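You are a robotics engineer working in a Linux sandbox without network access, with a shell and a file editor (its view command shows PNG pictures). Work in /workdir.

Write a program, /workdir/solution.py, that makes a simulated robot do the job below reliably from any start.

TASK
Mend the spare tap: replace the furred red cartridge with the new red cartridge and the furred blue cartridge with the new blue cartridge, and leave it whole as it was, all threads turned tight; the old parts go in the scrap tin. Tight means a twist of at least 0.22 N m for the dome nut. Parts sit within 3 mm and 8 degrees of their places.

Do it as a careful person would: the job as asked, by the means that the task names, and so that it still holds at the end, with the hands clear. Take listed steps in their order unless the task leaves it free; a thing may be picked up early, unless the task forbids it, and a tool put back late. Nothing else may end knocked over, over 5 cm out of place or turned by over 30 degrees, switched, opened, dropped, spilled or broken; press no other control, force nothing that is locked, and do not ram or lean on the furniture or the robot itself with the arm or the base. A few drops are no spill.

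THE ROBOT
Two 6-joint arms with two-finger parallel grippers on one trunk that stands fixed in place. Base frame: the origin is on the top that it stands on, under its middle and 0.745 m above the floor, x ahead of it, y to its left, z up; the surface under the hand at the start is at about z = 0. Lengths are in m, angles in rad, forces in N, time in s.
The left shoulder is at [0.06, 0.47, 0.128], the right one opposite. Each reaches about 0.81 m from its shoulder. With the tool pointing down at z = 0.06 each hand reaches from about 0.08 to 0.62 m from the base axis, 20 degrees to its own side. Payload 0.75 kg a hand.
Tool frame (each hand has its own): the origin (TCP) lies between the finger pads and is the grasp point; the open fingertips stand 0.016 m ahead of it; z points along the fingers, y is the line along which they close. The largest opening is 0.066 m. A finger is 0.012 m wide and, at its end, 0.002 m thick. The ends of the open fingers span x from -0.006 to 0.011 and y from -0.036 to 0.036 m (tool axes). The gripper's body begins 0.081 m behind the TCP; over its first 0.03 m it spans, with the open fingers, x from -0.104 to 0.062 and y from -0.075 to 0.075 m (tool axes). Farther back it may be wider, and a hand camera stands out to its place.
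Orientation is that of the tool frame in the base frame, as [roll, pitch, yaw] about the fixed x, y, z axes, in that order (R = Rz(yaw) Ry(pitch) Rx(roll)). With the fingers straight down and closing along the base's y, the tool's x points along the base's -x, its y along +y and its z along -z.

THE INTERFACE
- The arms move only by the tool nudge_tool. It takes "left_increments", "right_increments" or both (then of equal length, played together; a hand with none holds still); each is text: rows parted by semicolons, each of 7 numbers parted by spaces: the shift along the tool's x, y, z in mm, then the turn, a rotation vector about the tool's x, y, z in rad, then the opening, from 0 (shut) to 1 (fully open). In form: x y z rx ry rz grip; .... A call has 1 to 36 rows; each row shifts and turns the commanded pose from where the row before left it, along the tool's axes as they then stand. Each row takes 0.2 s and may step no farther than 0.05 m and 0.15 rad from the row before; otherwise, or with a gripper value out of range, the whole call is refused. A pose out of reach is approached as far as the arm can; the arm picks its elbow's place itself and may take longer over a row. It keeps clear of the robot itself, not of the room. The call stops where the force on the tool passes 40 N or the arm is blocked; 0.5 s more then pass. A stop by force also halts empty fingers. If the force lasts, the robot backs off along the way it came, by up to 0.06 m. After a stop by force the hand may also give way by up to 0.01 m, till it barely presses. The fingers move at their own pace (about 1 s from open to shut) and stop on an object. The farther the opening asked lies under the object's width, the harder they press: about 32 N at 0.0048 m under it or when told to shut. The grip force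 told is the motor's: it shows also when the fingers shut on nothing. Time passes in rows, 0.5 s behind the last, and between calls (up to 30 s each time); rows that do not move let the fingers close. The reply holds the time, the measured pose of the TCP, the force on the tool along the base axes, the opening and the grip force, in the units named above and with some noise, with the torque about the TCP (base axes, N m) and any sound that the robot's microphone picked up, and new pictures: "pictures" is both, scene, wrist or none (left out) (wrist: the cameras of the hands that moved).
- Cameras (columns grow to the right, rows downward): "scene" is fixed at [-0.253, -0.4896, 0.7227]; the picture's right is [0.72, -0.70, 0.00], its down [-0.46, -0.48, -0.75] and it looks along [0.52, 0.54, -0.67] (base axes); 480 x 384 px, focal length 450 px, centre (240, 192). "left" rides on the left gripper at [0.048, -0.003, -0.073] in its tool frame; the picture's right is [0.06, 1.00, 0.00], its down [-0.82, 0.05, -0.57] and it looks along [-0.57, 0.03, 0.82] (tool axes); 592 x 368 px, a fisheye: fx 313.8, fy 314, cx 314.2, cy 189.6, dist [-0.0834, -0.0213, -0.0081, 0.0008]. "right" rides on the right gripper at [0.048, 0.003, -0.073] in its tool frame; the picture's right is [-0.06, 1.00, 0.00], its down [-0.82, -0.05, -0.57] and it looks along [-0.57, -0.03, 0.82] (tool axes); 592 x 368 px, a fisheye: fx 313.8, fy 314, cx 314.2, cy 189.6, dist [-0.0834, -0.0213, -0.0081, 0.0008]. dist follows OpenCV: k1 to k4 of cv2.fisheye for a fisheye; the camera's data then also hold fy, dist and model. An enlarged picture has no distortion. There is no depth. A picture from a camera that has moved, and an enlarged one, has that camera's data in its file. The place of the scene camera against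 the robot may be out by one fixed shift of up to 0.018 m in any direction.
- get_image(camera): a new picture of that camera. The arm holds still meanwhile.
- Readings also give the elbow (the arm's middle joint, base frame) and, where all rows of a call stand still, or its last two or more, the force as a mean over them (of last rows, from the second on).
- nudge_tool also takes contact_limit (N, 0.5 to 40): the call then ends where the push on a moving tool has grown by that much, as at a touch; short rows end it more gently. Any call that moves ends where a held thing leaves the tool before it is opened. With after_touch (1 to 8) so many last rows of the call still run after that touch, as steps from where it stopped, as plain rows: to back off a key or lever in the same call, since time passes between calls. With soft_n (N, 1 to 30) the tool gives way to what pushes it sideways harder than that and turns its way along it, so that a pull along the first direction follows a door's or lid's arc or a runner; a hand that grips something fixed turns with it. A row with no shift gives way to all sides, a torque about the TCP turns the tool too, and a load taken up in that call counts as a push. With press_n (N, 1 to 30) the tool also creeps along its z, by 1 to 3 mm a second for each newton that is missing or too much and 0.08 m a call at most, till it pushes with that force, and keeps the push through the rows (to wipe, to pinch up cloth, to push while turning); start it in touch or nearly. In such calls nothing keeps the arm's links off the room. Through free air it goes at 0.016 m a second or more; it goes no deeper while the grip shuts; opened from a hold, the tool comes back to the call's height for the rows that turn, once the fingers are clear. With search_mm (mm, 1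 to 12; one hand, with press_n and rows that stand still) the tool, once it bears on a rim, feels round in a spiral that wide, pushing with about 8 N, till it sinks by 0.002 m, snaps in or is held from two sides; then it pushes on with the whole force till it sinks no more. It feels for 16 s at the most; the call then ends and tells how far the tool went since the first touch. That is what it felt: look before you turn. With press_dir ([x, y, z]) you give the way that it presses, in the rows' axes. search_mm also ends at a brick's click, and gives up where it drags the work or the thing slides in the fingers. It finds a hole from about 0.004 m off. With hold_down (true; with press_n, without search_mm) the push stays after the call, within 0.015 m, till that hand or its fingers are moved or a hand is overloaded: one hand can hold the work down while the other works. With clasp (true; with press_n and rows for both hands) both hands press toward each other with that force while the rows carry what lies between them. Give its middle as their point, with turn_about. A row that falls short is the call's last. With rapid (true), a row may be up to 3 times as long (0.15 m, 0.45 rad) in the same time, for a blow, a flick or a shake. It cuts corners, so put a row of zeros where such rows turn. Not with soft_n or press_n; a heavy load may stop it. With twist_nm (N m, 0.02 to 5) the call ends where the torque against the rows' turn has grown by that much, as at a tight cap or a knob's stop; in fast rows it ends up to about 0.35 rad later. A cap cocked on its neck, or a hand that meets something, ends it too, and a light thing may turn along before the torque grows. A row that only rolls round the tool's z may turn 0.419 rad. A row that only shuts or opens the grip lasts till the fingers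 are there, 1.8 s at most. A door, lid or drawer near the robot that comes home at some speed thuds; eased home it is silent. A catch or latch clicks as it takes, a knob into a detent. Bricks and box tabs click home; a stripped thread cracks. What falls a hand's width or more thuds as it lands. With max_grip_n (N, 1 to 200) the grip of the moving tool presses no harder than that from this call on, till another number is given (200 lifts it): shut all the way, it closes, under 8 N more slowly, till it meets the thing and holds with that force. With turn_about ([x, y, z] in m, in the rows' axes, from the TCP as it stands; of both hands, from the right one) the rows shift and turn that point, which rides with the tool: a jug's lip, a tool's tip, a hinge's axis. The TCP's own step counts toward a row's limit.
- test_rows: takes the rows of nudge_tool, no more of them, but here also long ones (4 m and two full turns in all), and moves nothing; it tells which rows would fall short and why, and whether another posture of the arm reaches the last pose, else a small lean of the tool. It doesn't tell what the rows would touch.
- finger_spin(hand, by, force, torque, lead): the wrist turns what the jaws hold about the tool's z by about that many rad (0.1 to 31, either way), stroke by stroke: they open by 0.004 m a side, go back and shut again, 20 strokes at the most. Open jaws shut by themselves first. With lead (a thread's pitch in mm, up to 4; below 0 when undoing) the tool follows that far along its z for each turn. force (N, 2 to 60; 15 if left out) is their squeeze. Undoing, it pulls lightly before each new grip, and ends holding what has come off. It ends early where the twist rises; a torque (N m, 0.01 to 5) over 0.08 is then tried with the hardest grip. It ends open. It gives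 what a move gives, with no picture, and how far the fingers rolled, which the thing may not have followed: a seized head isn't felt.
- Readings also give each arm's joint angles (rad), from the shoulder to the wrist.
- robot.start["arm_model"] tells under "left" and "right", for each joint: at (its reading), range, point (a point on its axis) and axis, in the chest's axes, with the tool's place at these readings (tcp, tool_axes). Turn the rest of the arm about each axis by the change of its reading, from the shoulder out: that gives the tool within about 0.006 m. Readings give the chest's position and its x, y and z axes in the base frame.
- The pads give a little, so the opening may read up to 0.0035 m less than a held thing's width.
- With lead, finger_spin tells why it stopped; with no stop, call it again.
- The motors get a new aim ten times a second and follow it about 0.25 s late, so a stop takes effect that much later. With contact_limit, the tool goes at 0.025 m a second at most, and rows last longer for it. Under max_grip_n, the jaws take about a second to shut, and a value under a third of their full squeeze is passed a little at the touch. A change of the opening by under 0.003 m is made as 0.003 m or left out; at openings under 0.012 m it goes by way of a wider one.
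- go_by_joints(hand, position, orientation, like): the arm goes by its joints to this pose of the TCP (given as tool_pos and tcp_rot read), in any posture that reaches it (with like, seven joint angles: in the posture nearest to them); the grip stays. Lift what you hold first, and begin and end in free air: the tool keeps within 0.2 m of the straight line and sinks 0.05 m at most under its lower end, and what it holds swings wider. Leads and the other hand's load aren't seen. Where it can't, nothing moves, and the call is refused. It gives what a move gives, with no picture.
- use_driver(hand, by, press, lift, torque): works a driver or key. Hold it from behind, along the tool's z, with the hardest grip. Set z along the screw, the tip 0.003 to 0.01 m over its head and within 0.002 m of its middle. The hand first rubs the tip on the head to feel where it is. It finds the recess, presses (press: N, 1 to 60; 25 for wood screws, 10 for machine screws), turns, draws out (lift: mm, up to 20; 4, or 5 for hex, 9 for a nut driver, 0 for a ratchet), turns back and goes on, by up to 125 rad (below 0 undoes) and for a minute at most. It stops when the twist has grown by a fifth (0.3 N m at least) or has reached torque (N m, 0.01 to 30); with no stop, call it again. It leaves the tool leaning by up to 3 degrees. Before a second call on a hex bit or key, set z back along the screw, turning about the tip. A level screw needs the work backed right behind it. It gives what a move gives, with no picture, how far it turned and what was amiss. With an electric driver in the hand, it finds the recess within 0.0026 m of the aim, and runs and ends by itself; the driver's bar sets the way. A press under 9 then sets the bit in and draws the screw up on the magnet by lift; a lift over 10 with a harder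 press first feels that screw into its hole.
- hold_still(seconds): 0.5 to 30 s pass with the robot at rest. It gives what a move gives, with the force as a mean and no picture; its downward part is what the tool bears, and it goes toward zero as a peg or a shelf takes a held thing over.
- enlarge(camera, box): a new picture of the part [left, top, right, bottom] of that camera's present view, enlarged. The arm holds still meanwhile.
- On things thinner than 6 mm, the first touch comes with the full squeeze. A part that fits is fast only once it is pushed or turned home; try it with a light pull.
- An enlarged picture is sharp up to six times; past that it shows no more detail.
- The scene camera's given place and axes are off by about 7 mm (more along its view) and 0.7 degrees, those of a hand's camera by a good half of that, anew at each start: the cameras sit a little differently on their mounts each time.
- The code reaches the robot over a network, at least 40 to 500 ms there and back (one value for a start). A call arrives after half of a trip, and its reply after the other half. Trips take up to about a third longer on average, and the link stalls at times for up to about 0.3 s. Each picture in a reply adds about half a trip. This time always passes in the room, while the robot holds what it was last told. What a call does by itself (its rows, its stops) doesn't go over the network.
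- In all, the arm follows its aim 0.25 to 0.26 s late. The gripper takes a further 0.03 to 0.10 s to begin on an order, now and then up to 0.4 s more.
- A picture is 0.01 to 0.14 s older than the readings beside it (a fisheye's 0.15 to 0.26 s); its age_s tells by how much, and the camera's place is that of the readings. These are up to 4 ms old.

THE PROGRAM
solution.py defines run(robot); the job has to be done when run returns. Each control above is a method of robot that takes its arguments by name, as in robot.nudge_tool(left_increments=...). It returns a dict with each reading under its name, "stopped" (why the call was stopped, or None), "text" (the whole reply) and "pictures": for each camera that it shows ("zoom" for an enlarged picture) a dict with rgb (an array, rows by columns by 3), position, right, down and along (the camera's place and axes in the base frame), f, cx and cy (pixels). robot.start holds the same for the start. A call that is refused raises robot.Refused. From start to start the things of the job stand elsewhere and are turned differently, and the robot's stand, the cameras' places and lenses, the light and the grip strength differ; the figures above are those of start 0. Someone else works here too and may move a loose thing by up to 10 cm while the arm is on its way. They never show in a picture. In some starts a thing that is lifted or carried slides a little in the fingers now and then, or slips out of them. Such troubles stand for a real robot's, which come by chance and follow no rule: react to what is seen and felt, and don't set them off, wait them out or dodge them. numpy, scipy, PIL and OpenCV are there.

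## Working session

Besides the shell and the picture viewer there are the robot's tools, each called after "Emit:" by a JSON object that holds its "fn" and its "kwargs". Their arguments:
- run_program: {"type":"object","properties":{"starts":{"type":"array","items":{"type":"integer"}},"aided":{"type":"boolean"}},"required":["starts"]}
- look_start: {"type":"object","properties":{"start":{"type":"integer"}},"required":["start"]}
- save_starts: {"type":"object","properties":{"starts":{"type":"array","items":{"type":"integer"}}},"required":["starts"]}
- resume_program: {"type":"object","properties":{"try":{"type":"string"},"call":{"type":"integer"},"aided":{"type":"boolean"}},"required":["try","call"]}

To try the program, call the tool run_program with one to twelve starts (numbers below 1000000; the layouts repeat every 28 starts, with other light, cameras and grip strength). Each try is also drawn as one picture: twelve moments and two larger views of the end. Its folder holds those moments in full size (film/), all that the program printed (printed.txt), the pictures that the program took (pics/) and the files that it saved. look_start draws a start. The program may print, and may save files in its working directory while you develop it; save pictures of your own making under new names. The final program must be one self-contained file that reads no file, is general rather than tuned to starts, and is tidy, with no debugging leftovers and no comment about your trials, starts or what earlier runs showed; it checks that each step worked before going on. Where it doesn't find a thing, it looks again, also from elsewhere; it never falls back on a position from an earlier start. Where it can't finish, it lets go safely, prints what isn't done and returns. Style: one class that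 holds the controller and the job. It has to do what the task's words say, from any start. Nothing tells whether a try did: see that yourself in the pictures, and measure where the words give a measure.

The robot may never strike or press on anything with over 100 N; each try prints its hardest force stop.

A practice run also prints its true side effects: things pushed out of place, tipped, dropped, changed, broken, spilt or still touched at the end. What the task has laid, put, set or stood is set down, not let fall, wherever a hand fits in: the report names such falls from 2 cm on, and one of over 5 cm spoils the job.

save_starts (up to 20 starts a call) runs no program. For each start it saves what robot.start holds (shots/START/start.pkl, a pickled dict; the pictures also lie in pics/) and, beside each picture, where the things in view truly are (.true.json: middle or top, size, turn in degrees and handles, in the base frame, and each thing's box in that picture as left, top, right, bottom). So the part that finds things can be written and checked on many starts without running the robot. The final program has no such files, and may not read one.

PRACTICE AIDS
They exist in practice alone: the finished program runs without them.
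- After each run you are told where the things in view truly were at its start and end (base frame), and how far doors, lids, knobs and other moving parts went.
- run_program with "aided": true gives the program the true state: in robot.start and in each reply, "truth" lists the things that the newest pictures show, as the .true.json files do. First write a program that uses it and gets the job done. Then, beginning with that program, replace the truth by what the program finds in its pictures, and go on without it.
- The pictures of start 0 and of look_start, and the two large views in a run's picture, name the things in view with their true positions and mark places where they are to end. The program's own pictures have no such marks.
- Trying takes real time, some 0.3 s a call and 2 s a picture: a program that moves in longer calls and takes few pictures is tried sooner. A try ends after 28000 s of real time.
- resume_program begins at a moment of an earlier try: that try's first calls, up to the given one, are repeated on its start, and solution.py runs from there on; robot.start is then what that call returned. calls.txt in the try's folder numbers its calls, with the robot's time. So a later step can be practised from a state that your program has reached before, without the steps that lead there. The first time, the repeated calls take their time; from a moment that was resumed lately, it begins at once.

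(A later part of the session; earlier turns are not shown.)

```bash
cd /workdir && cat src/15_plan.py src/20_calib.py
```

```text
    # ------------------------------------------------------------------ keeping clear

    def obstacles(self, arm, skip=()):
        """Everything that a hand has to keep clear of, but for the things named in `skip`."""
        post, foot = self.in_tap_frame(arm, np.outer((0, 1), arm.points[0] * [1, 1, 0]))
        things = TAP + [WORK_BOARD, block((0, 0, -1), (3, 3, 1)),
                        block(post, (0, 0, 1), 0.045), block(post, (0.06, 0.06, 0.04)),
                        block(foot, (0.03, 0.03, 0.12), 0.05), block(foot, (0.07, 0.07, 0), 0.03)]
        things += [box for name, box in self.furniture.items() if name not in skip]
        return things + [block(part.pose[0] + part.pose[1] @ part.shape.middle, part.shape.half, 0.002, part.pose[1])
                         for part in self.parts if part.state in ("loose", "scrapped") and part.name not in skip]

    def room(self, arm, places, axes, points, spare=0.0, skip=()):
        """For each pose and each obstacle, how near the obstacle comes to points that ride on the pose."""
        points = places[:, None] + points @ axes.transpose(0, 2, 1)
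        nearest = []
        for middle, frame, half, rounding in self.obstacles(arm, skip):
            outside = np.abs((points - middle) @ frame) - half
            distance = np.linalg.norm(np.maximum(outside, 0), axis=-1) + np.minimum(outside.max(-1), 0)
            nearest.append((distance + spare).min(1) - rounding)
        return np.array(nearest).T

    def awkwardness(self, arm, places, axes, gap, skip=(), lift=0.0):
        """What speaks against each tool pose, and the way up from it; infinite where it will not do."""
        stretch = self.stretch(arm, places + min(lift, 0.025) * UP, axes)
        costs, near = np.full(len(places), np.inf), np.flatnonzero((stretch < 0.985) & (axes[:, 2, 2] < -0.47))
        if len(near):
            room = np.min([self.room(arm, places[near] + rise * UP, axes[near], *hand_outline(gap), skip)
                           for rise in np.arange(0, lift + 0.001, 0.025)], 0)
            costs[near] = np.where(room.min(1) > 0.008, np.exp(-room / 0.012).sum(1), np.inf)
        return costs + 10 * np.maximum(stretch - 0.95, 0)

    def reaches(self, arm, place, axes):
        """Whether the arm can come down to a pose and has room left there for corrections."""
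        joints = self.solve(arm, place, axes)
        if joints is None or self.leeway(arm, joints) < 0.22:
            return False
        above, leaned = self.within_reach(arm, np.r_[place[:2], 0.2], axes)
        return self.room(arm, above[None], leaned[None], *hand_outline(FULL_GAP)).min() > 0.012

    def best_pose(self, arm, places, axes, costs):
        """The index of the cheapest pose that the joints' ranges allow, or None."""
        for i in np.argsort(costs)[:60]:
            if np.isfinite(costs[i]) and self.reaches(arm, places[i], axes[i]):
                return i
        return None

    def travel(self, arm, place, axes):
        """Goes up, across and down to a pose, as low as the things in between allow."""
        for other in self.arms:
            if other is not arm and not other.aside:
                self.step_aside(other)
        self.cross(arm, place, axes)

    def step_aside(self, arm):
        """Takes the hand up and out of the other hand's way."""
        self.cross(arm, np.array([-0.03, 0.34 * arm.side, 0.24]), downward(0))
        arm.aside = True

    def cross(self, arm, place, axes):
        start, start_axes = self.pose(arm)
        points, spare = hand_outline(arm.gap)
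        if arm.load:
            corners = arm.load.shape.corners @ arm.load.pose[1].T + arm.load.pose[0]
            points, spare = np.vstack([points, corners]), np.r_[spare, 0 * corners[:, 0]]
        ends, options = ((start, start_axes), (place, axes)), []
        for detour, height in product((0, 0.06, 0.12), np.arange(0.15, 0.36, 0.02)):
            tops = [self.within_reach(arm, np.r_[spot[:2], height], frame) if height > spot[2] else (spot, frame)
                    for spot, frame in ends]
            # A detour does its turning farther from the robot's post.
            between = [self.within_reach(arm, spot + [detour, 0, 0], frame) for spot, frame in tops if detour]
            rise = self.route(arm, arm.joints, tops[:1]) if height > start[2] else [arm.joints]
            level = rise and self.route(arm, rise[-1], between + tops[1:], 0.035)
            drop = level and self.route(arm, level[-1], ends[1:])
            if drop:
                poses = [self.pose(arm, joints) for joints in rise[-1:] + level]
                room = self.room(arm, *map(np.array, zip(*poses)), points, spare).min()
                if room > 0.002:
                    options.append((room - 0.01 * height - 0.03 * detour, rise + level + drop))
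                if room > 0.02:
                    break
        if not options:
            raise Trouble(f"the {arm.name} arm has no clear way to {np.round(place, 3)}")
        self.check(arm, self.follow(arm, max(options, key=lambda option: option[0])[1]))

    # ------------------------------------------------------------------ pictures

    def look(self, arm, around=None, radius=0.05, fresh=True):
        """A picture from a hand at rest, enlarged around a place if one is given."""
        if fresh:
            self.rest()
        if around is None:
            picture = self.robot.get_image(camera=arm.name)["pictures"][arm.name]
        else:
            whole = self.view(arm, arm.lens)
            middle = whole.pixels(np.asarray(around))
            half = arm.lens["f"] * radius / np.linalg.norm(around - whole.place)
            size = np.array(arm.lens["rgb"].shape[1::-1])
            half = np.clip(half, 30, size[1] / 2 - 1)
            middle = np.clip(middle, half, size - half)
            box = [int(v) for v in (*(middle - half), *(middle + half))]
            picture = self.robot.enlarge(camera=arm.name, box=box)["pictures"]["zoom"]
        return self.view(arm, picture)

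    def view(self, arm, picture, joints=None, errors=None):
        """A hand camera's picture with the camera's true pose in the tap's frame."""
        joints = arm.joints if joints is None else joints
        tool, tool_axes = self.pose(arm, joints, errors)
        place, axes = self.mount(arm, errors)
        place, axes = tool + tool_axes @ place, tool_axes @ axes
        return SimpleNamespace(arm=arm, picture=picture, joints=joints, gap=arm.gap, place=place, axes=axes,
                               tool=tool, tool_axes=tool_axes,
                               pixels=lambda points: project(picture, (points - place) @ axes))

    @staticmethod
    def unhidden(picture):
        """Mask of the pixels that show neither the black robot nor the rim of the lens."""
        value = cv2.GaussianBlur(picture["rgb"].max(2), (0, 0), 1)
        dark = (value < 0.27 * np.percentile(value, 85)).astype(np.uint8)
        mask = 1 - cv2.dilate(cv2.morphologyEx(dark, cv2.MORPH_OPEN, np.ones((7, 7))), np.ones((9, 9)))
        mask[:4] = mask[-4:] = mask[:, :4] = mask[:, -4:] = 0
        if "dist" in picture:
            rows, columns = np.indices(mask.shape)
            mask[np.hypot(columns - picture["cx"], rows - picture["cy"]) > 0.89 * picture["f"]] = 0
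        return mask

    @staticmethod
    def greenness(picture):
        red, green, blue = np.moveaxis(cv2.GaussianBlur(picture["rgb"].astype(np.float32), (0, 0), 0.8), -1, 0)
        return green - 0.92 * red - 1.5 * np.maximum(blue - 1.2 * green, 0)

    @staticmethod
    def tint(picture, colour):
        """How red or how blue each pixel is."""
        red, green, blue = np.moveaxis(cv2.GaussianBlur(picture["rgb"].astype(np.float32), (0, 0), 0.8), -1, 0)
        return red - 1.5 * green if colour == "red" else blue - 0.7 * red - 0.4 * green

    # ------------------------------------------------------------------ calibration

    def find_board(self, shots):
        """Origin, yaw and score of the tap's frame from (picture, place, axes) in the base frame."""
        cell = 0.005
        x, y = np.meshgrid(np.arange(-0.25, 0.95, cell), np.arange(-0.7, 0.7, cell), indexing="ij")
        floor = np.stack([x, y, np.full_like(x, 0.02)], -1)
        votes = np.zeros(x.shape, np.float32)
        for picture, place, axes in shots:
            red, green, blue = np.moveaxis(cv2.GaussianBlur(picture["rgb"], (0, 0), 1).astype(np.float32), -1, 0)
            vote = np.clip(10 * (green / (red + 1) - 1.05), -1, 1) * self.unhidden(picture)
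            points = (floor - place) @ axes
            votes += sample(vote, project(picture, points)) * (points[..., 2] > 0.02)
        votes = np.clip(votes, -1, 1)
        u, v = np.meshgrid(*[np.arange(-76, 77) * cell] * 2, indexing="ij")
        best = (-np.inf, None, None)
        for yaw in np.arange(-44.5, 45, 1.5):
            a, b, _ = np.moveaxis(np.stack([u, v, 0 * u], -1) @ upright(yaw), -1, 0)
            inside = lambda box, grow=0.0: ((a > box[0] - grow) & (a < box[1] + grow)
                                            & (b > box[2] - grow) & (b < box[3] + grow))
            pattern = (2.0 * (inside(BOARD) & ~inside(SLAB)) - inside(BOARD, 0.04)).astype(np.float32)
            scores = cv2.matchTemplate(votes, pattern, cv2.TM_CCORR) / np.abs(pattern).sum()
            i, j = np.unravel_index(scores.argmax(), scores.shape)
            if scores[i, j] > best[0]:
                best = (scores[i, j], np.array([x[i + 76, j + 76], y[i + 76, j + 76], 0]), yaw)
        return best

    @staticmethod
    def fixture_edges(eye, boxes):
        """Points on the outlines of slab or board, their tangents, and the ways to the green."""
        points, tangents, greens = [], [], []
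        for box in boxes:
            inwards = box is BOARD
            for k, bound in enumerate(box):
                across, along = np.eye(3)[k // 2], np.eye(3)[1 - k // 2]
                out = across * (1 if k % 2 else -1)
                height = BOARD_Z if inwards or (eye - bound * across) @ out > 0 else SLAB_Z
                spots = np.linspace(*box[2 - k // 2 * 2:4 - k // 2 * 2], 62 // (1 + k // 2))[1:-1]
                points.append(bound * across + spots[:, None] * along + height * UP)
                tangents += [along] * len(spots)
                greens += [-out if inwards else out] * len(spots)
        return np.vstack(points), np.array(tangents), np.array(greens)

    @staticmethod
    def finger_edges(gap):
        """Points on the outlines of both fingers, their tangents, and the ways to the background."""
        points, tangents, outwards = [], [], []
        corners = FINGER + [0, gap / 2, 0]
        for side in (1, -1):
            for k, (first, last, count, out) in enumerate(((0.2, 0.92, 14, [1, 0, 1]), (0.2, 0.8, 8, [0, -1, 0]),
                                                           (0.08, 0.9, 22, [0, -1, 0]))):
                a, b = corners[k:k + 2] * [1, side, 1]
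                points.append(a + np.linspace(first, last, count)[:, None] * (b - a))
                tangents += [unit(b - a)] * count
                outwards += [np.multiply(out, [1, side, 1])] * count
        return np.vstack(points), np.array(tangents), np.array(outwards, float)

    @staticmethod
    def circle_edges(centre, radius, count=24):
        """Points on a level circle, their tangents, and the ways to its middle."""
        angles = np.linspace(0, 2 * np.pi, count, endpoint=False)
        out = np.c_[np.cos(angles), np.sin(angles), 0 * angles]
        return centre + radius * out, np.cross(UP, out), -out

    def finger_outline(self, view):
        """The fingers' outlines in a view, as something to fit the arm's errors to."""
        def to_pixels(errors):
            place, axes = self.mount(view.arm, errors)
            return lambda points: project(view.picture, (points - place) @ axes)

        image = cv2.GaussianBlur(view.picture["rgb"].mean(2).astype(np.float32), (0, 0), 0.8)
        return SimpleNamespace(to_pixels=to_pixels, edges=lambda: self.finger_edges(view.gap), image=image,
                               usable=np.ones(image.shape, np.uint8), settled=False)

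    def tap_outlines(self, view, boxes=(SLAB, BOARD)):
        """The outlines of slab and board in a view, and that of the cap on the arm's own tap head."""
        arm = view.arm

        def now(errors=None):
            return self.view(arm, view.picture, view.joints, errors)

        common = dict(to_pixels=lambda errors: now(errors).pixels, usable=self.unhidden(view.picture),
                      settled=False)
        return [SimpleNamespace(edges=lambda: self.fixture_edges(now().place, boxes),
                                image=self.greenness(view.picture), **common),
                SimpleNamespace(edges=lambda: self.circle_edges(self.valve(arm, CAP_Z), CAP_RADIUS),
                                image=self.tint(view.picture, arm.colour), **common)]

    @staticmethod
    def fit_errors(arm, outlines, reaches, expected, spread=ERROR_SPREAD):
        """Fits the arm's errors to outlines; new ones are sought within each reach (pixels) in turn."""
        def misses(errors, outline):
            return ((outline.to_pixels(errors)(outline.points) - outline.seen) * outline.normals).sum(1)

        def stacked(errors):
            return np.concatenate([misses(errors, outline) for outline in outlines])

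        free = np.flatnonzero(spread)
        steps = np.diag(spread)[free]
        for reach in reaches:
            for outline in outlines:
                edges = outline.edges()
                pixels, normals = edge_normals(outline.to_pixels(arm.errors), *edges)
                seen, steepness = find_edges(outline.image, outline.usable, pixels, normals,
                                             min(reach, 5) if outline.settled else reach)
                good = steepness > 1.5
                outline.points, outline.seen, outline.normals = edges[0][good], seen[good], normals[good]
            for _ in range(4):
                miss = stacked(arm.errors)
                slopes = np.array([stacked(arm.errors + 1e-4 * step) - miss for step in steps]).T * 1e4
                weighted = slopes.T / (max(reach / 5, 0.5) ** 2 + miss ** 2) / 4
                pull = weighted @ miss + (arm.errors - expected)[free] / spread[free]
                arm.errors = arm.errors - np.linalg.solve(weighted @ slopes + np.eye(len(free)), pull) @ steps
        for outline in outlines:
            outline.agreeing = np.sum(np.abs(misses(arm.errors, outline)) < 1.5)
            outline.settled = outline.agreeing > 0.7 * len(outline.points)
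```

```bash
cd /workdir && cat src/25_survey.py src/30_parts.py
```

```text
    @staticmethod
    def valve(arm, height=0.0):
        return np.array([0, VALVE_Y * arm.side, height])

    def find_tap(self):
        """Finds the board with the tap roughly, from the pictures at hand or from further ones."""
        pictures = list(self.robot.start["pictures"].values())
        for spot in (None, (0.22, 0.2), (0.16, 0.3), (0.3, 0.15)):
            if spot:
                for arm in self.arms:
                    self.move(arm, ([spot[0], spot[1] * arm.side, 0.32], downward(-60 * arm.side)))
                    pictures.append(self.look(arm).picture)
                pictures.append(self.robot.get_image(camera="scene")["pictures"]["scene"])
            score, origin, yaw = self.find_board([(p, p["position"], self.picture_axes(p)) for p in pictures])
            if score > (0.2 if spot else 0.33):
                for arm in self.arms:
                    arm.expected[12:] = arm.errors[12:] = [*origin, np.radians(yaw)]
                return
        raise Trouble("the tap was not found")

    def calibrate(self, arm):
        """Learns the arm's errors from its fingers' outlines and from views of its own valve."""
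        side, outlines = arm.side, []
        arm.errors, arm.views = arm.expected.copy(), []
        self.travel(arm, np.array([0.02 + 0.015 * self.attempt, 0.35 * side, 0.2]), downward(90 * side, -22))
        for gap in (0.02, FULL_GAP):
            self.jaws(arm, gap)
            outlines.append(self.finger_outline(self.look(arm, self.pose(arm)[0], 0.041)))
        self.fit_errors(arm, outlines, [50, 25, 10, 4], arm.expected)
        if min(outline.agreeing for outline in outlines) < 55:
            raise Trouble(f"the {arm.name} camera does not show the fingers clearly")
        for y, height, yaw in ((0.16, 0.24, -90), (0.09, 0.26, 0), (0.09, 0.175, 0), (0.09, 0.175, 80),
                               (0.09, 0.175, -90), (0.09, 0.175, -170), (0.2, 0.125, -100)):
            self.move(arm, self.within_reach(arm, [0, y * side, height], downward(yaw * side)))
            view = self.look(arm)
            if not arm.views:
                self.centre_on_cap(view)
            outlines += self.tap_outlines(view)
            self.fit_errors(arm, outlines, [14, 8, 4] if arm.views else [24, 20, 14, 8, 4], arm.expected)
            arm.views.append(view)
            if len(arm.views) == 2 and not (outlines[-2].settled and outlines[-1].settled):
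                raise Trouble(f"the {arm.name} camera's pictures do not fit the tap")
            if len(arm.views) == 5:
                self.measure_play(arm)
        self.fit_errors(arm, outlines, [4, 3], arm.expected)
        arm.views = [self.view(arm, view.picture, view.joints) for view in arm.views]
        self.balance(arm)

    def centre_on_cap(self, view):
        """Shifts the tap's origin to where the coloured cap on the arm's own tap head says it is."""
        arm = view.arm
        cap = self.valve(arm, CAP_Z)
        size = np.pi * (CAP_RADIUS * arm.lens["f"] / np.linalg.norm(cap - view.place)) ** 2
        brightness = cv2.GaussianBlur(view.picture["rgb"], (0, 0), 1).max(2)
        mask = self.tint(view.picture, arm.colour) > 0.17 * brightness + 4
        _, _, stats, middles = cv2.connectedComponentsWithStats(mask.astype(np.uint8))
        lines = sight_lines(view.picture, middles[np.abs(stats[:, 4] / size - 0.92) < 0.38]) @ view.axes.T
        shifts = view.place + lines * (CAP_Z - view.place[2]) / lines[:, 2:] - cap
        shift = min(shifts, key=np.linalg.norm, default=UP)
        if np.linalg.norm(shift) < 0.05:
            arm.errors[12:15] += turn(arm.errors[15] * UP) @ shift

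    def balance(self, arm):
        """Learns from the slab's pale flecks what white looks like to the arm's camera."""
        flecks = lattice((-0.052, -0.045, 0.045, 0.052), np.arange(-0.12, 0.12, 0.002), [SLAB_Z])
        colours = []
        for view in arm.views:
            pixels = view.pixels(flecks)
            pixels = pixels[sample(self.unhidden(view.picture), pixels, 0) > 0].astype(int)
            colours.append(view.picture["rgb"][pixels[:, 1], pixels[:, 0]])
        colours = np.vstack(colours).astype(float)
        level = colours.mean(1)
        arm.white = np.median(colours[level > np.percentile(level, 75)], 0)

    def recheck_tap(self, arm):
        """Measures anew where the tap stands, since working on it can shift it."""
        before, spread = arm.errors.copy(), np.r_[np.zeros(12), 0.003, 0.003, 0, 0.006]
        for reaches in ([8, 4], [40, 24, 14, 8, 4]):
            outlines = self.tap_outlines(self.look(arm), [SLAB])[:1]
            self.fit_errors(arm, outlines, reaches, before, spread * reaches[0] / 8)
            if outlines[0].settled and outlines[0].agreeing > 20:
                return
            arm.errors = before.copy()
        raise Trouble("the tap is not where it was")

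    # ------------------------------------------------------------------ seeing things

    def signs(self, view, part=None):
        """For each look that a piece may have, how much each pixel speaks for it (up to 1) or against it."""
        white = view.arm.white
        rgb = np.minimum(cv2.GaussianBlur(view.picture["rgb"], (0, 0), 0.7) / white, 255 / white.max())
        red, green, blue = np.moveaxis(np.log(rgb + 0.02), -1, 0)
        warm, cool, level = red - green, blue - green, rgb.max(2)
        tinge = np.hypot(warm, cool)
        grey = np.min([ramp(np.abs(warm + cool), 0.28, 0.1), ramp(warm - cool, 0.38, 0.14),
                       ramp(cool - warm, 0.8, 0.4)], 0)
        signs = dict(metal=grey * self.unmasked(view, ["tin", "leaflet"] if part else []),
                     lug=np.minimum(grey, 0.3), mirror=0 * grey,
                     brass=np.minimum(ramp(cool, -0.3, -0.6), ramp(warm, -0.15, 0.05)) / 2)
        if part and part.colour == "red":
            signs["colour"] = np.minimum(ramp(warm + cool, 0.1, 0.4), ramp(warm, 0.15, 0.4))
        elif part:
            signs["colour"] = np.minimum(ramp(cool + 0.07 * part.furred, 0.08, 0.32), ramp(cool - warm, 0.15, 0.45))
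        if part and part.furred:
            fur = ramp(np.hypot(warm - 0.03, cool + 0.15), 0.22, 0.1)
            signs["colour"] = np.maximum(signs["colour"], np.minimum(fur, 0.3))
        lit = (ramp(level * (1 + tinge), 0.28, 0.44) + 1) / 2
        signs = {look: (sign * lit).astype(np.float32) for look, sign in signs.items()}
        signs["hole"] = ramp(level, 0.35, 0.15).astype(np.float32)
        return signs

    def unmasked(self, view, names):
        """Mask of the pixels that show neither the tap nor the named furniture, which are all grey."""
        height, width = view.picture["rgb"].shape[:2]
        pixels = np.stack(np.meshgrid(np.arange(1.5, width, 4), np.arange(1.5, height, 4)), -1)
        lines = sight_lines(view.picture, pixels) @ view.axes.T
        clear = np.ones(pixels.shape[:2], bool)
        for middle, axes, half, rounding in TAP + [self.furniture[name] for name in names]:
            ends = [(side * (half + rounding + 0.002) - (view.place - middle) @ axes) / (lines @ axes + 1e-12)
                    for side in (-1, 1)]
            clear &= np.maximum(np.minimum(*ends).max(-1), 0) > np.maximum(*ends).min(-1)
        return cv2.resize(clear.astype(np.float32), (width, height))

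    def match_flat(self, views, points, wants, guesses):
        """The pose and score of a big grey thing, from points that are grey (1) or not (-1) if it is there."""
        evidence = [(view, self.signs(view)["metal"]) for view in views]

        def score(tries):
            spots = points @ turn(tries[:, 2:] * UP).transpose(0, 2, 1) + (tries * [1, 1, 0])[:, None]
            signs = np.array([sample(sign, view.pixels(spots)) for view, sign in evidence])
            return (signs.sum(0) / (np.abs(signs).sum(0) + 0.5)) @ wants / len(wants)

        guess = guesses[score(guesses).argmax()]
        offsets, best = climb(lambda tries: score(guess + tries), np.array([0.015, 0.015, 0.12]), 14)
        x, y, yaw = guess + offsets
        return np.array([x, y, 0]), turn(yaw * UP), best

    def find_leaflet(self, views):
        lean = turn([0, LEAFLET_LEAN, 0])
        across = np.linspace(-1, 1, 9) * (LEAFLET_HALF - 0.01)
        sheet = lattice([0], across, (0.004, 0.012, 0.03, 0.06, 0.1)) @ lean.T
        beside = np.vstack([lattice((-0.003, -0.008, -0.016), across, [0]),
                            lattice([0], np.outer((-1, 1), LEAFLET_HALF + np.array([0.01, 0.04])).ravel(),
                                    (0.01, 0.03, 0.06, 0.1)) @ lean.T])
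        guesses = lattice(np.arange(0.11, 0.3, 0.015), np.arange(-0.25, 0.26, 0.05), np.arange(-0.4, 0.41, 0.1))
        place, axes, _ = self.match_flat(views, np.vstack([sheet, beside]),
                                         np.r_[np.ones(len(sheet)), -np.ones(len(beside))], guesses)
        self.furniture["leaflet"] = block(place + axes @ lean @ [0.1, 0, 0.065], (0.1, LEAFLET_HALF + 0.01, 0.265),
                                          0.0, axes @ lean)

    def find_tin(self, views):
        """Notes where the scrap tin is, from the given views or from further ones."""
        rim = np.array([point for point in lattice(*[np.linspace(-1, 1, 6)] * 2, [0]) if np.abs(point).max() == 1])
        points = np.vstack([rim * [TIN[0] + margin, TIN[1] + margin, 0] + TIN_RIM * UP
                            for margin in (-0.035, -0.015, -0.005, 0.007, 0.018)])
        guesses = lattice(np.arange(-0.2, 0.15, 0.015), np.arange(0, 0.42, 0.015), np.arange(0, 3, 0.393))
        for number in range(4):
            place, axes, score = self.match_flat(views, points, np.repeat([1, 1, 1, -1, -1], len(rim)), guesses)
            if score > 0.4:
                self.furniture["tin"] = block(place, (*TIN, TIN_RIM), 0.0, axes)
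                return
            views = self.survey(number)
        raise Trouble("the scrap tin was not found")

    @staticmethod
    def tally(view, signs, shape, place, axes):
        """The sum of the signs over the pixels where a view would show a shape, and their number."""
        pixels = view.pixels(shape.points @ axes.T + place)
        low = np.maximum(pixels.min(0).astype(int) - 1, 0)
        high = np.minimum(pixels.max(0).astype(int) + 2, view.picture["rgb"].shape[1::-1])
        if (high <= low).any():
            return 0.0, 0
        pixels = np.rint((pixels - low) * 16).astype(np.int32)
        labels = np.zeros((high - low)[::-1], np.uint8)
        for i in np.argsort(np.sign(shape.planes @ [*(view.place - place) @ axes, 1]), kind="stable"):
            cv2.fillConvexPoly(labels, cv2.convexHull(pixels[shape.spans[i]]),
                               shape.looks.index(shape.looks[i]) + 1, cv2.LINE_8, 4)
        total, count = 0.0, 0
        for look in set(shape.looks) - {"mirror"}:
            mask = (labels == shape.looks.index(look) + 1).view(np.uint8)
            size = cv2.countNonZero(mask)
            total, count = total + size * cv2.mean(signs[look][low[1]:high[1], low[0]:high[0]], mask)[0], count + size
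        return total, count

    def agreement(self, evidence, shape, pose):
        """For each view, the mean sign over the shape: near 1 where the part is plainly there."""
        tallies = np.array([self.tally(view, signs, shape, *pose) for view, signs in evidence])
        return tallies[:, 0] / np.maximum(tallies[:, 1], 1)

    def support(self, evidence, shape, pose):
        """The area, in square centimetres at the part, that speaks for a pose."""
        return np.mean([self.tally(view, signs, shape, *pose)[0]
                        * (100 * np.linalg.norm(pose[0] - view.place) / view.picture["f"]) ** 2
                        for view, signs in evidence])

    def refine(self, evidence, shape, pose, shifts, turns, rounds=16, pivot=None, frame=np.eye(3)):
        """The pose that fits best, of those about `shifts` and `turns` away along the frame's axes."""
        spread = np.r_[np.broadcast_to(shifts, 3), np.broadcast_to(turns, 3)]
        free = np.flatnonzero(spread)
        pivot = pose[0] + pose[1][:, 2] * shape.mark[1] if pivot is None else pivot
        scales = [(100 * np.linalg.norm(pivot - view.place) / view.picture["f"]) ** 2 for view, _ in evidence]

        def moved(offsets):
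            change = np.zeros(6)
            change[free] = offsets
            spin = turn(frame @ change[3:])
            return pivot + frame @ change[:3] + spin @ (pose[0] - pivot), spin @ pose[1]

        def score(tries):
            areas = [np.mean([self.tally(view, signs, shape, *tried)[0] * scale
                              for (view, signs), scale in zip(evidence, scales)]) for tried in map(moved, tries)]
            return areas - 0.012 * np.sum((tries / spread[free]) ** 2, 1)

        return moved(climb(score, spread[free], rounds)[0])

    def best_roll(self, evidence, shape, pose):
        """The pose turned about its own z to where a cartridge's lug or a head's arms show."""
        rolls = np.arange(-180, 180, 8) if shape is CARTRIDGE else np.arange(-44, 45, 4) if shape is HEAD else [0]
        return max(((pose[0], pose[1] @ upright(roll)) for roll in rolls),
                   key=lambda tried: self.support(evidence, shape, tried))

    def fit_anyhow(self, evidence, shape, mark, reach):
        """The best pose of a part that stands or lies with its mark within about `reach` of a place."""
        lying = [upright(yaw) @ turn([0, 1.45, 0]) for yaw in range(0, 360, 60)] if shape is CARTRIDGE else []
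        poses = [self.refine(evidence, shape, (mark - axes[:, 2] * shape.mark[1], axes), reach,
                             0.25 * (axes[2, 2] < 1), 8) for axes in [np.eye(3)] + lying]
        pose = max(poses, key=lambda tried: self.support(evidence, shape, tried))
        return self.polish(evidence, shape, pose)

    def polish(self, evidence, shape, pose):
        """The best pose close to a given one, with any roll."""
        turns = (0, 0, 0.1) if stands(pose) else 0.08
        pose = self.refine(evidence, shape, pose, 0.003, turns, 12)
        pose = self.refine(evidence, shape, self.best_roll(evidence, shape, pose), 0.0015, turns)
        return (pose[0], tipped(pose[1], 0)) if stands(pose) else pose

    def floor(self, place):
        """The height of what lies under a place."""
        levels = [(TAP[0], SLAB_Z), (self.furniture["tin"], TIN_FLOOR), (WORK_BOARD, BOARD_Z)]
        return next((level for (middle, axes, half, _), level in levels
                     if (np.abs((place - middle) @ axes) < half)[:2].all()), 0.0)

    def in_sight(self, arm, eyes, places, skip):
        """Whether nothing stands between each eye and the place it looks at."""
        sights = (eyes - places)[:, :, None] * np.ones(3)
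        return self.room(arm, places + 0 * eyes, sights, np.outer(np.arange(0.1, 0.9, 0.04), UP), 0, skip).min(1) > 0

    def candidates(self, part, views):
        """The poses, likeliest first, in which whole views seem to show a loose part on the table."""
        shape, cell = part.shape, 0.004
        look, height, radius = shape.mark
        x, y = np.meshgrid(np.arange(-0.32, 0.3, cell), np.arange(-0.46, 0.46, cell))
        spots = np.stack([x, y, np.full_like(x, height + 0.005)], -1)
        evidence, votes = [(view, self.signs(view, part)) for view in views], []
        for view, signs in evidence:
            shown = np.maximum(sample(signs[look], view.pixels(spots)), 0)
            near, far = (cv2.GaussianBlur(shown, (0, 0), k * radius / cell) for k in (0.5, 2))
            votes.append(np.maximum(near - 1.3 * far, 0))
        total, found = np.sum(votes, 0), []
        others = [other.pose[0] + other.pose[1][:, 2] * other.shape.mark[1] for other in self.parts
                  if other is not part and other.state in ("loose", "scrapped")]
        for _ in range(8):
            peak = np.unravel_index(total.argmax(), total.shape)
            if total[peak] < 0.15:
                break
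            total[np.hypot(x - x[peak], y - y[peak]) < 0.03] = 0
            strengths = np.array([vote[peak] for vote in votes])
            best = [evidence[i] for i in np.argsort(-strengths)[:4] if strengths[i] > 0.3 * strengths.max()]
            pose = self.fit_anyhow(best, shape, spots[peak], 0.005)
            mark = pose[0] + pose[1][:, 2] * height
            if any(np.linalg.norm(mark - other) < 0.02 for other in others):
                continue
            others.append(mark)
            agreement = self.agreement(evidence, shape, pose)
            telling = (np.abs(agreement) > 0.15) & self.in_sight(
                self.left, np.array([view.place for view in views]), mark, [part.name])
            hover = pose[0][2] + (shape.points @ pose[1][2]).min() - self.floor(mark)
            found.append((agreement[telling].sum() / (telling.sum() + 0.5) * np.exp(-(hover / 0.018) ** 2), pose))
        return [pose for score, pose in sorted(found, key=lambda option: -option[0]) if score > 0.15]

    def survey(self, number):
        """Whole views of the table all round from both hands; each number gives other viewpoints."""
        views = []
        x, y, z = ((-0.06, 0.19, 0.21), (0.05, 0.13, 0.23), (-0.1, 0.29, 0.2))[number % 3]
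        for arm in sorted(self.arms, key=lambda arm: arm.aside):
            if not arm.load:
                self.jaws(arm, FULL_GAP)
            for yaw in np.array([80, -5, -90, -175]) - 15 * number:
                pose = self.within_reach(arm, [x, y * arm.side, z], downward(yaw * arm.side))
                if self.reaches(arm, *pose):
                    self.travel(arm, *pose)
                    views.append(self.look(arm))
        return views

    def close_up(self, arm, part, pose, radius=0.05):
        """An enlarged view of a part that is thought to have a pose, and its signs."""
        view = self.look(arm, pose[0] + pose[1] @ part.shape.middle, radius)
        return view, self.signs(view, part)

    def inspect(self, part):
        """Looks at a loose part closely from two sides and notes its pose; tells whether it was there."""
        shape = part.shape
        mark = part.pose[0] + part.pose[1][:, 2] * shape.mark[1]
        arm = min(self.arms, key=lambda arm: self.stretch(arm, mark, downward(0)))
        yaws, leans, distances = lattice(range(-180, 180, 15), range(0, 50, 10), (0.085, 0.13)).T
        axes = np.array([downward(*angles) for angles in zip(yaws, leans)])
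        places = mark - axes[:, :, 2] * distances[:, None]
        costs = self.awkwardness(arm, places, axes, FULL_GAP) + np.abs(leans - 15) / 50 + 10 * distances
        costs += 3 * ~self.in_sight(arm, places + axes @ arm.camera_place, mark, [part.name])
        self.jaws(arm, FULL_GAP)
        evidence = []
        for _ in range(2):
            best = self.best_pose(arm, places, axes, costs)
            if best is None:
                return False
            self.travel(arm, places[best], axes[best])
            evidence.append(self.close_up(arm, part, part.pose, 0.055))
            costs += 1 + np.cos(np.radians(yaws - yaws[best]))
        part.pose = self.fit_anyhow(evidence, shape, mark, 0.005)
        part.sure = self.agreement(evidence, shape, part.pose).min() > PLAINLY_SEEN
        return part.sure

    def find(self, part):
        """Makes sure where a loose part is: at its last place, or wherever further views show it."""
        if part.state == "loose" and self.inspect(part):
            return
        for number in range(3):
            part.state = "lost"
            for pose in self.candidates(part, self.survey(number))[:2]:
                part.pose, part.state = pose, "loose"
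                if self.inspect(part):
                    return
        part.state = "lost"
        raise Trouble(f"the {part.name} was not found")

    def look_in_hand(self, arm):
        """Measures how the part lies between the fingers now."""
        part = arm.load
        evidence = [self.close_up(arm, part, compose(self.pose(arm), part.pose), 0.042)]
        evidence[0][1]["metal"] *= 0
        tool = self.pose(arm)
        turns = (0.006, 0.05, 0.03) if part.shape is CARTRIDGE else 0
        pose = self.refine(evidence, part.shape, compose(tool, part.pose), (0.002, 0.0003, 0.002), turns, 24, *tool)
        part.pose = compose(invert(tool), pose)
```

```bash
cd /workdir && cat src/40_handling.py
```

```text
    # ------------------------------------------------------------------ handling loose parts

    @staticmethod
    def grips(shape, pose, leaning):
        """Tool poses in a part's frame for taking it as it stands or lies, and what speaks against each."""
        if stands(pose):
            flats = 60 if shape is NUT else 90
            yaws, leans = (lattice(range(0, 360, 15), range(-45, 46, 15)) if leaning and shape is CARTRIDGE
                           else lattice(range(0, 360, flats), [0])).T
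            axes = np.array([downward(*angles) for angles in zip(yaws, leans)])
            return (np.tile(shape.grip * UP, (len(axes), 1)), axes), (abs(leans) + 2 * abs(wrap(yaws, flats))) / 40
        ways = ((0, 180), range(-35, 36, 14), (0, -15, 15), (0.005, 0.008, 0.011), BODY_GRIP - np.array([0, 0.01, 0.02]))
        flips, leans, banks, rises, heights = (lattice(*ways) if leaning else lattice([0], [-35], [0], [0.008],
                                                                                      [BODY_GRIP])).T
        frames = pose[1].T @ np.array([upright(heading(pose[1][:, 2]) + flip) @ turn([np.radians(bank), 0, 0])
                                       for flip, bank in zip(flips, banks)])
        grips = compose((np.outer(heights, UP), frames),
                        (np.outer(rises, UP), np.array([downward(0, lean) for lean in leans])))
        return grips, 100 * rises + abs(banks) / 30 + 30 * (BODY_GRIP - heights)

    def best_grips(self, arm, part, leaning, count=1):
        """The best grips on a loose part that the arm can take, each with its cost."""
        grips, costs = self.grips(part.shape, part.pose, leaning)
        places, axes = compose(part.pose, grips)
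        costs = costs + self.awkwardness(arm, places, axes, part.shape.opening, [part.name], 0.05)
        order = [i for i in np.argsort(costs) if np.isfinite(costs[i])]
        usable = (i for i in order if self.reaches(arm, places[i], axes[i]))
        return [(costs[i], (grips[0][i], grips[1][i])) for i in islice(usable, count)]

    def free_spots(self, part, axes, taker, near):
        """Poses on or beside the board for a part tilted like `axes`, rated for the arm that is to take it next."""
        shape = part.shape
        across = np.r_[-0.345, np.arange(-0.27, 0.271, 0.0225), 0.345]
        x, y, yaws = lattice(np.arange(-0.14, 0.09, 0.0225), across, range(0, 360, 30)).T
        turned = turn(np.radians(yaws)[:, None] * UP) @ axes
        places = np.c_[x, y, BOARD_Z * (np.abs(y) < BOARD[3]) - (shape.points @ axes[2]).min()]
        places[:, :2] -= (turned @ shape.middle)[:, :2]
        room = self.room(taker, places + 0.025 * UP, turned, shape.corners, 0, [part.name])
        free = room.min(1) > 0.018
        places, turned = places[free], turned[free]
        grips, costs = self.grips(shape, (near, axes), False)
        tools = compose((places[:, None], turned[:, None]), grips)
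        costs = costs + self.awkwardness(taker, tools[0].reshape(-1, 3), tools[1].reshape(-1, 3, 3), shape.opening,
                                         [part.name], 0.025).reshape(len(places), len(costs))
        costs += (np.exp(-room[free] / 0.025).sum(1) + 1.5 * np.linalg.norm((places - near)[:, :2], axis=1)
                  + 0.3 * (np.abs(places[:, 1]) > BOARD[3]))[:, None]
        usable = np.isfinite(costs.min(1))
        return SimpleNamespace(poses=(places[usable], turned[usable]), taker=taker, costs=costs[usable],
                               tools=(tools[0][usable], tools[1][usable]))

    def best_spot(self, arm, part, grip, spots):
        """The cost and the pose of the best spot for a part that the arm holds by a grip."""
        places, axes = compose(spots.poses, grip)
        costs = spots.costs.min(1) + self.awkwardness(arm, places, axes, part.shape.opening, [part.name], 0.025)
        for i in np.argsort(costs)[:80]:
            if (np.isfinite(costs[i]) and self.reaches(arm, places[i], axes[i])
                    and self.best_pose(spots.taker, spots.tools[0][i], spots.tools[1][i], spots.costs[i]) is not None):
                return costs[i], (spots.poses[0][i], spots.poses[1][i])
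        return np.inf, None

    def shut_on(self, arm, part, width, more=0.0):
        """Shuts the fingers and checks by their gap that they hold the part as intended."""
        self.jaws(arm, 0)
        if not -0.002 < arm.gap - width < 0.0025 + more:
            raise Trouble(f"the fingers read {arm.gap * 1000:.1f} mm on the {part.name}")

    def rise(self, arm, height):
        self.move(arm, self.within_reach(arm, *raised(self.pose(arm), height)), step=0.012)

    def take(self, arm, part, grip):
        """Picks a loose part up by a grip, after a last look from just above it."""
        shape = part.shape
        self.jaws(arm, shape.opening)
        self.travel(arm, *self.within_reach(arm, *raised(compose(part.pose, grip), 0.045)))
        evidence = [self.close_up(arm, part, part.pose)]
        seen = self.refine(evidence, shape, part.pose, (0.003, 0.003, 0), (0, 0, 0.08 * (shape is not NUT)))
        part.sure = False
        if self.agreement(evidence, shape, seen)[0] < PLAINLY_SEEN or np.linalg.norm(seen[0] - part.pose[0]) > 0.006:
            raise Trouble(f"the {part.name} is not where it was")
        tool = compose(seen, grip)
        self.move(arm, raised(tool, 0.025), raised(tool, 0.004), step=0.008)
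        self.settle(arm, *tool)
        if not stands(seen):
            self.shut_on(arm, part, BODY_WIDTH, 0.003)
        else:
            askew = shape is CARTRIDGE and np.abs(grip[1][:2, 1]).min() > 0.1
            self.shut_on(arm, part, shape.width, 0.003 * askew)
        self.hold(arm, part, seen, grip)
        self.rise(arm, 0.03)

    def hold(self, arm, part, pose, grip):
        """Notes that a part which had a pose now rides in the hand, squared up by the pads."""
        place, axes = invert(grip)
        place[[0, 2]] = compose(invert(self.pose(arm)), pose)[0][[0, 2]]
        part.pose, part.state, arm.load, arm.width = (place, axes), "held", part, arm.gap

    def let_go(self, arm, state):
        part, arm.load = arm.load, None
        part.pose, part.state = compose(self.pose(arm), part.pose), state
        self.jaws(arm, part.shape.opening)

    def put_down(self, arm, pose, state="loose"):
        """Sets the held part down in a pose, feeling for the floor before it lets go."""
        part = arm.load
        self.travel(arm, *self.within_reach(arm, *raised(compose(pose, invert(part.pose)), 0.04)))
        if part.shape is CARTRIDGE:
            self.look_in_hand(arm)
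        tool = compose(pose, invert(part.pose))
        self.move(arm, raised(tool, 0.009), step=0.01)
        self.settle(arm, *raised(tool, 0.007), within=0.002)
        short = self.drive(arm, *raised(tool, -0.012), limit=4)
        if not 0.001 < short < 0.02:
            raise Trouble(f"the {part.name} did not come down on its spot")
        self.let_go(arm, state)
        part.pose = np.r_[part.pose[0][:2], pose[0][2]], tipped(part.pose[1], 0 if stands(pose) else 90)
        part.sure = stands(pose)
        self.rise(arm, 0.045)

    def park(self, arm, taker):
        """Sets the held part on the board, where the taker can pick it up."""
        part = arm.load
        place, axes = compose(self.pose(arm), part.pose)
        for tilt, next_arm in product((0, 90) if part.shape is CARTRIDGE else [0], (taker, arm)):
            spots = self.free_spots(part, tipped(axes, tilt), next_arm, place)
            pose = self.best_spot(arm, part, invert(part.pose), spots)[1]
            if pose:
                return self.put_down(arm, pose)
        raise Trouble(f"there is no room for the {part.name}")

    def shift(self, part, taker):
        """Moves a loose part so that it stands within the taker's reach, or at least comes a step closer."""
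        grips = [(arm, *option) for arm in self.arms for option in self.best_grips(arm, part, True, 30)]
        for next_arm, tilt in product(sorted(self.arms, key=lambda arm: arm is not taker), (0, 90)):
            if stands(part.pose) and (tilt or next_arm is not taker):
                continue
            spots = self.free_spots(part, tipped(part.pose[1], tilt), next_arm, part.pose[0])
            best = (np.inf,)
            for arm, cost, grip in sorted(grips, key=lambda option: option[1]):
                if cost + spots.costs.min(initial=np.inf) < best[0]:
                    spot_cost, pose = self.best_spot(arm, part, grip, spots)
                    best = min(best, (cost + spot_cost, arm, grip, pose), key=lambda option: option[0])
            if np.isfinite(best[0]):
                _, arm, grip, pose = best
                self.take(arm, part, grip)
                self.put_down(arm, pose)
                part.sure = False
                return
        raise Trouble(f"the {part.name} cannot be picked up where it is")

    def bring(self, arm, part):
        """Gets a part to stand where the arm can take it from straight above, and returns that grip."""
        for _ in range(4):
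            for holder in self.arms:
                if holder.load:
                    self.park(holder, arm)
            if not part.sure:
                self.find(part)
            grips = self.best_grips(arm, part, False) if stands(part.pose) else []
            if grips:
                return grips[0][1]
            self.shift(part, arm)
        raise Trouble(f"the {part.name} could not be brought within reach")
```

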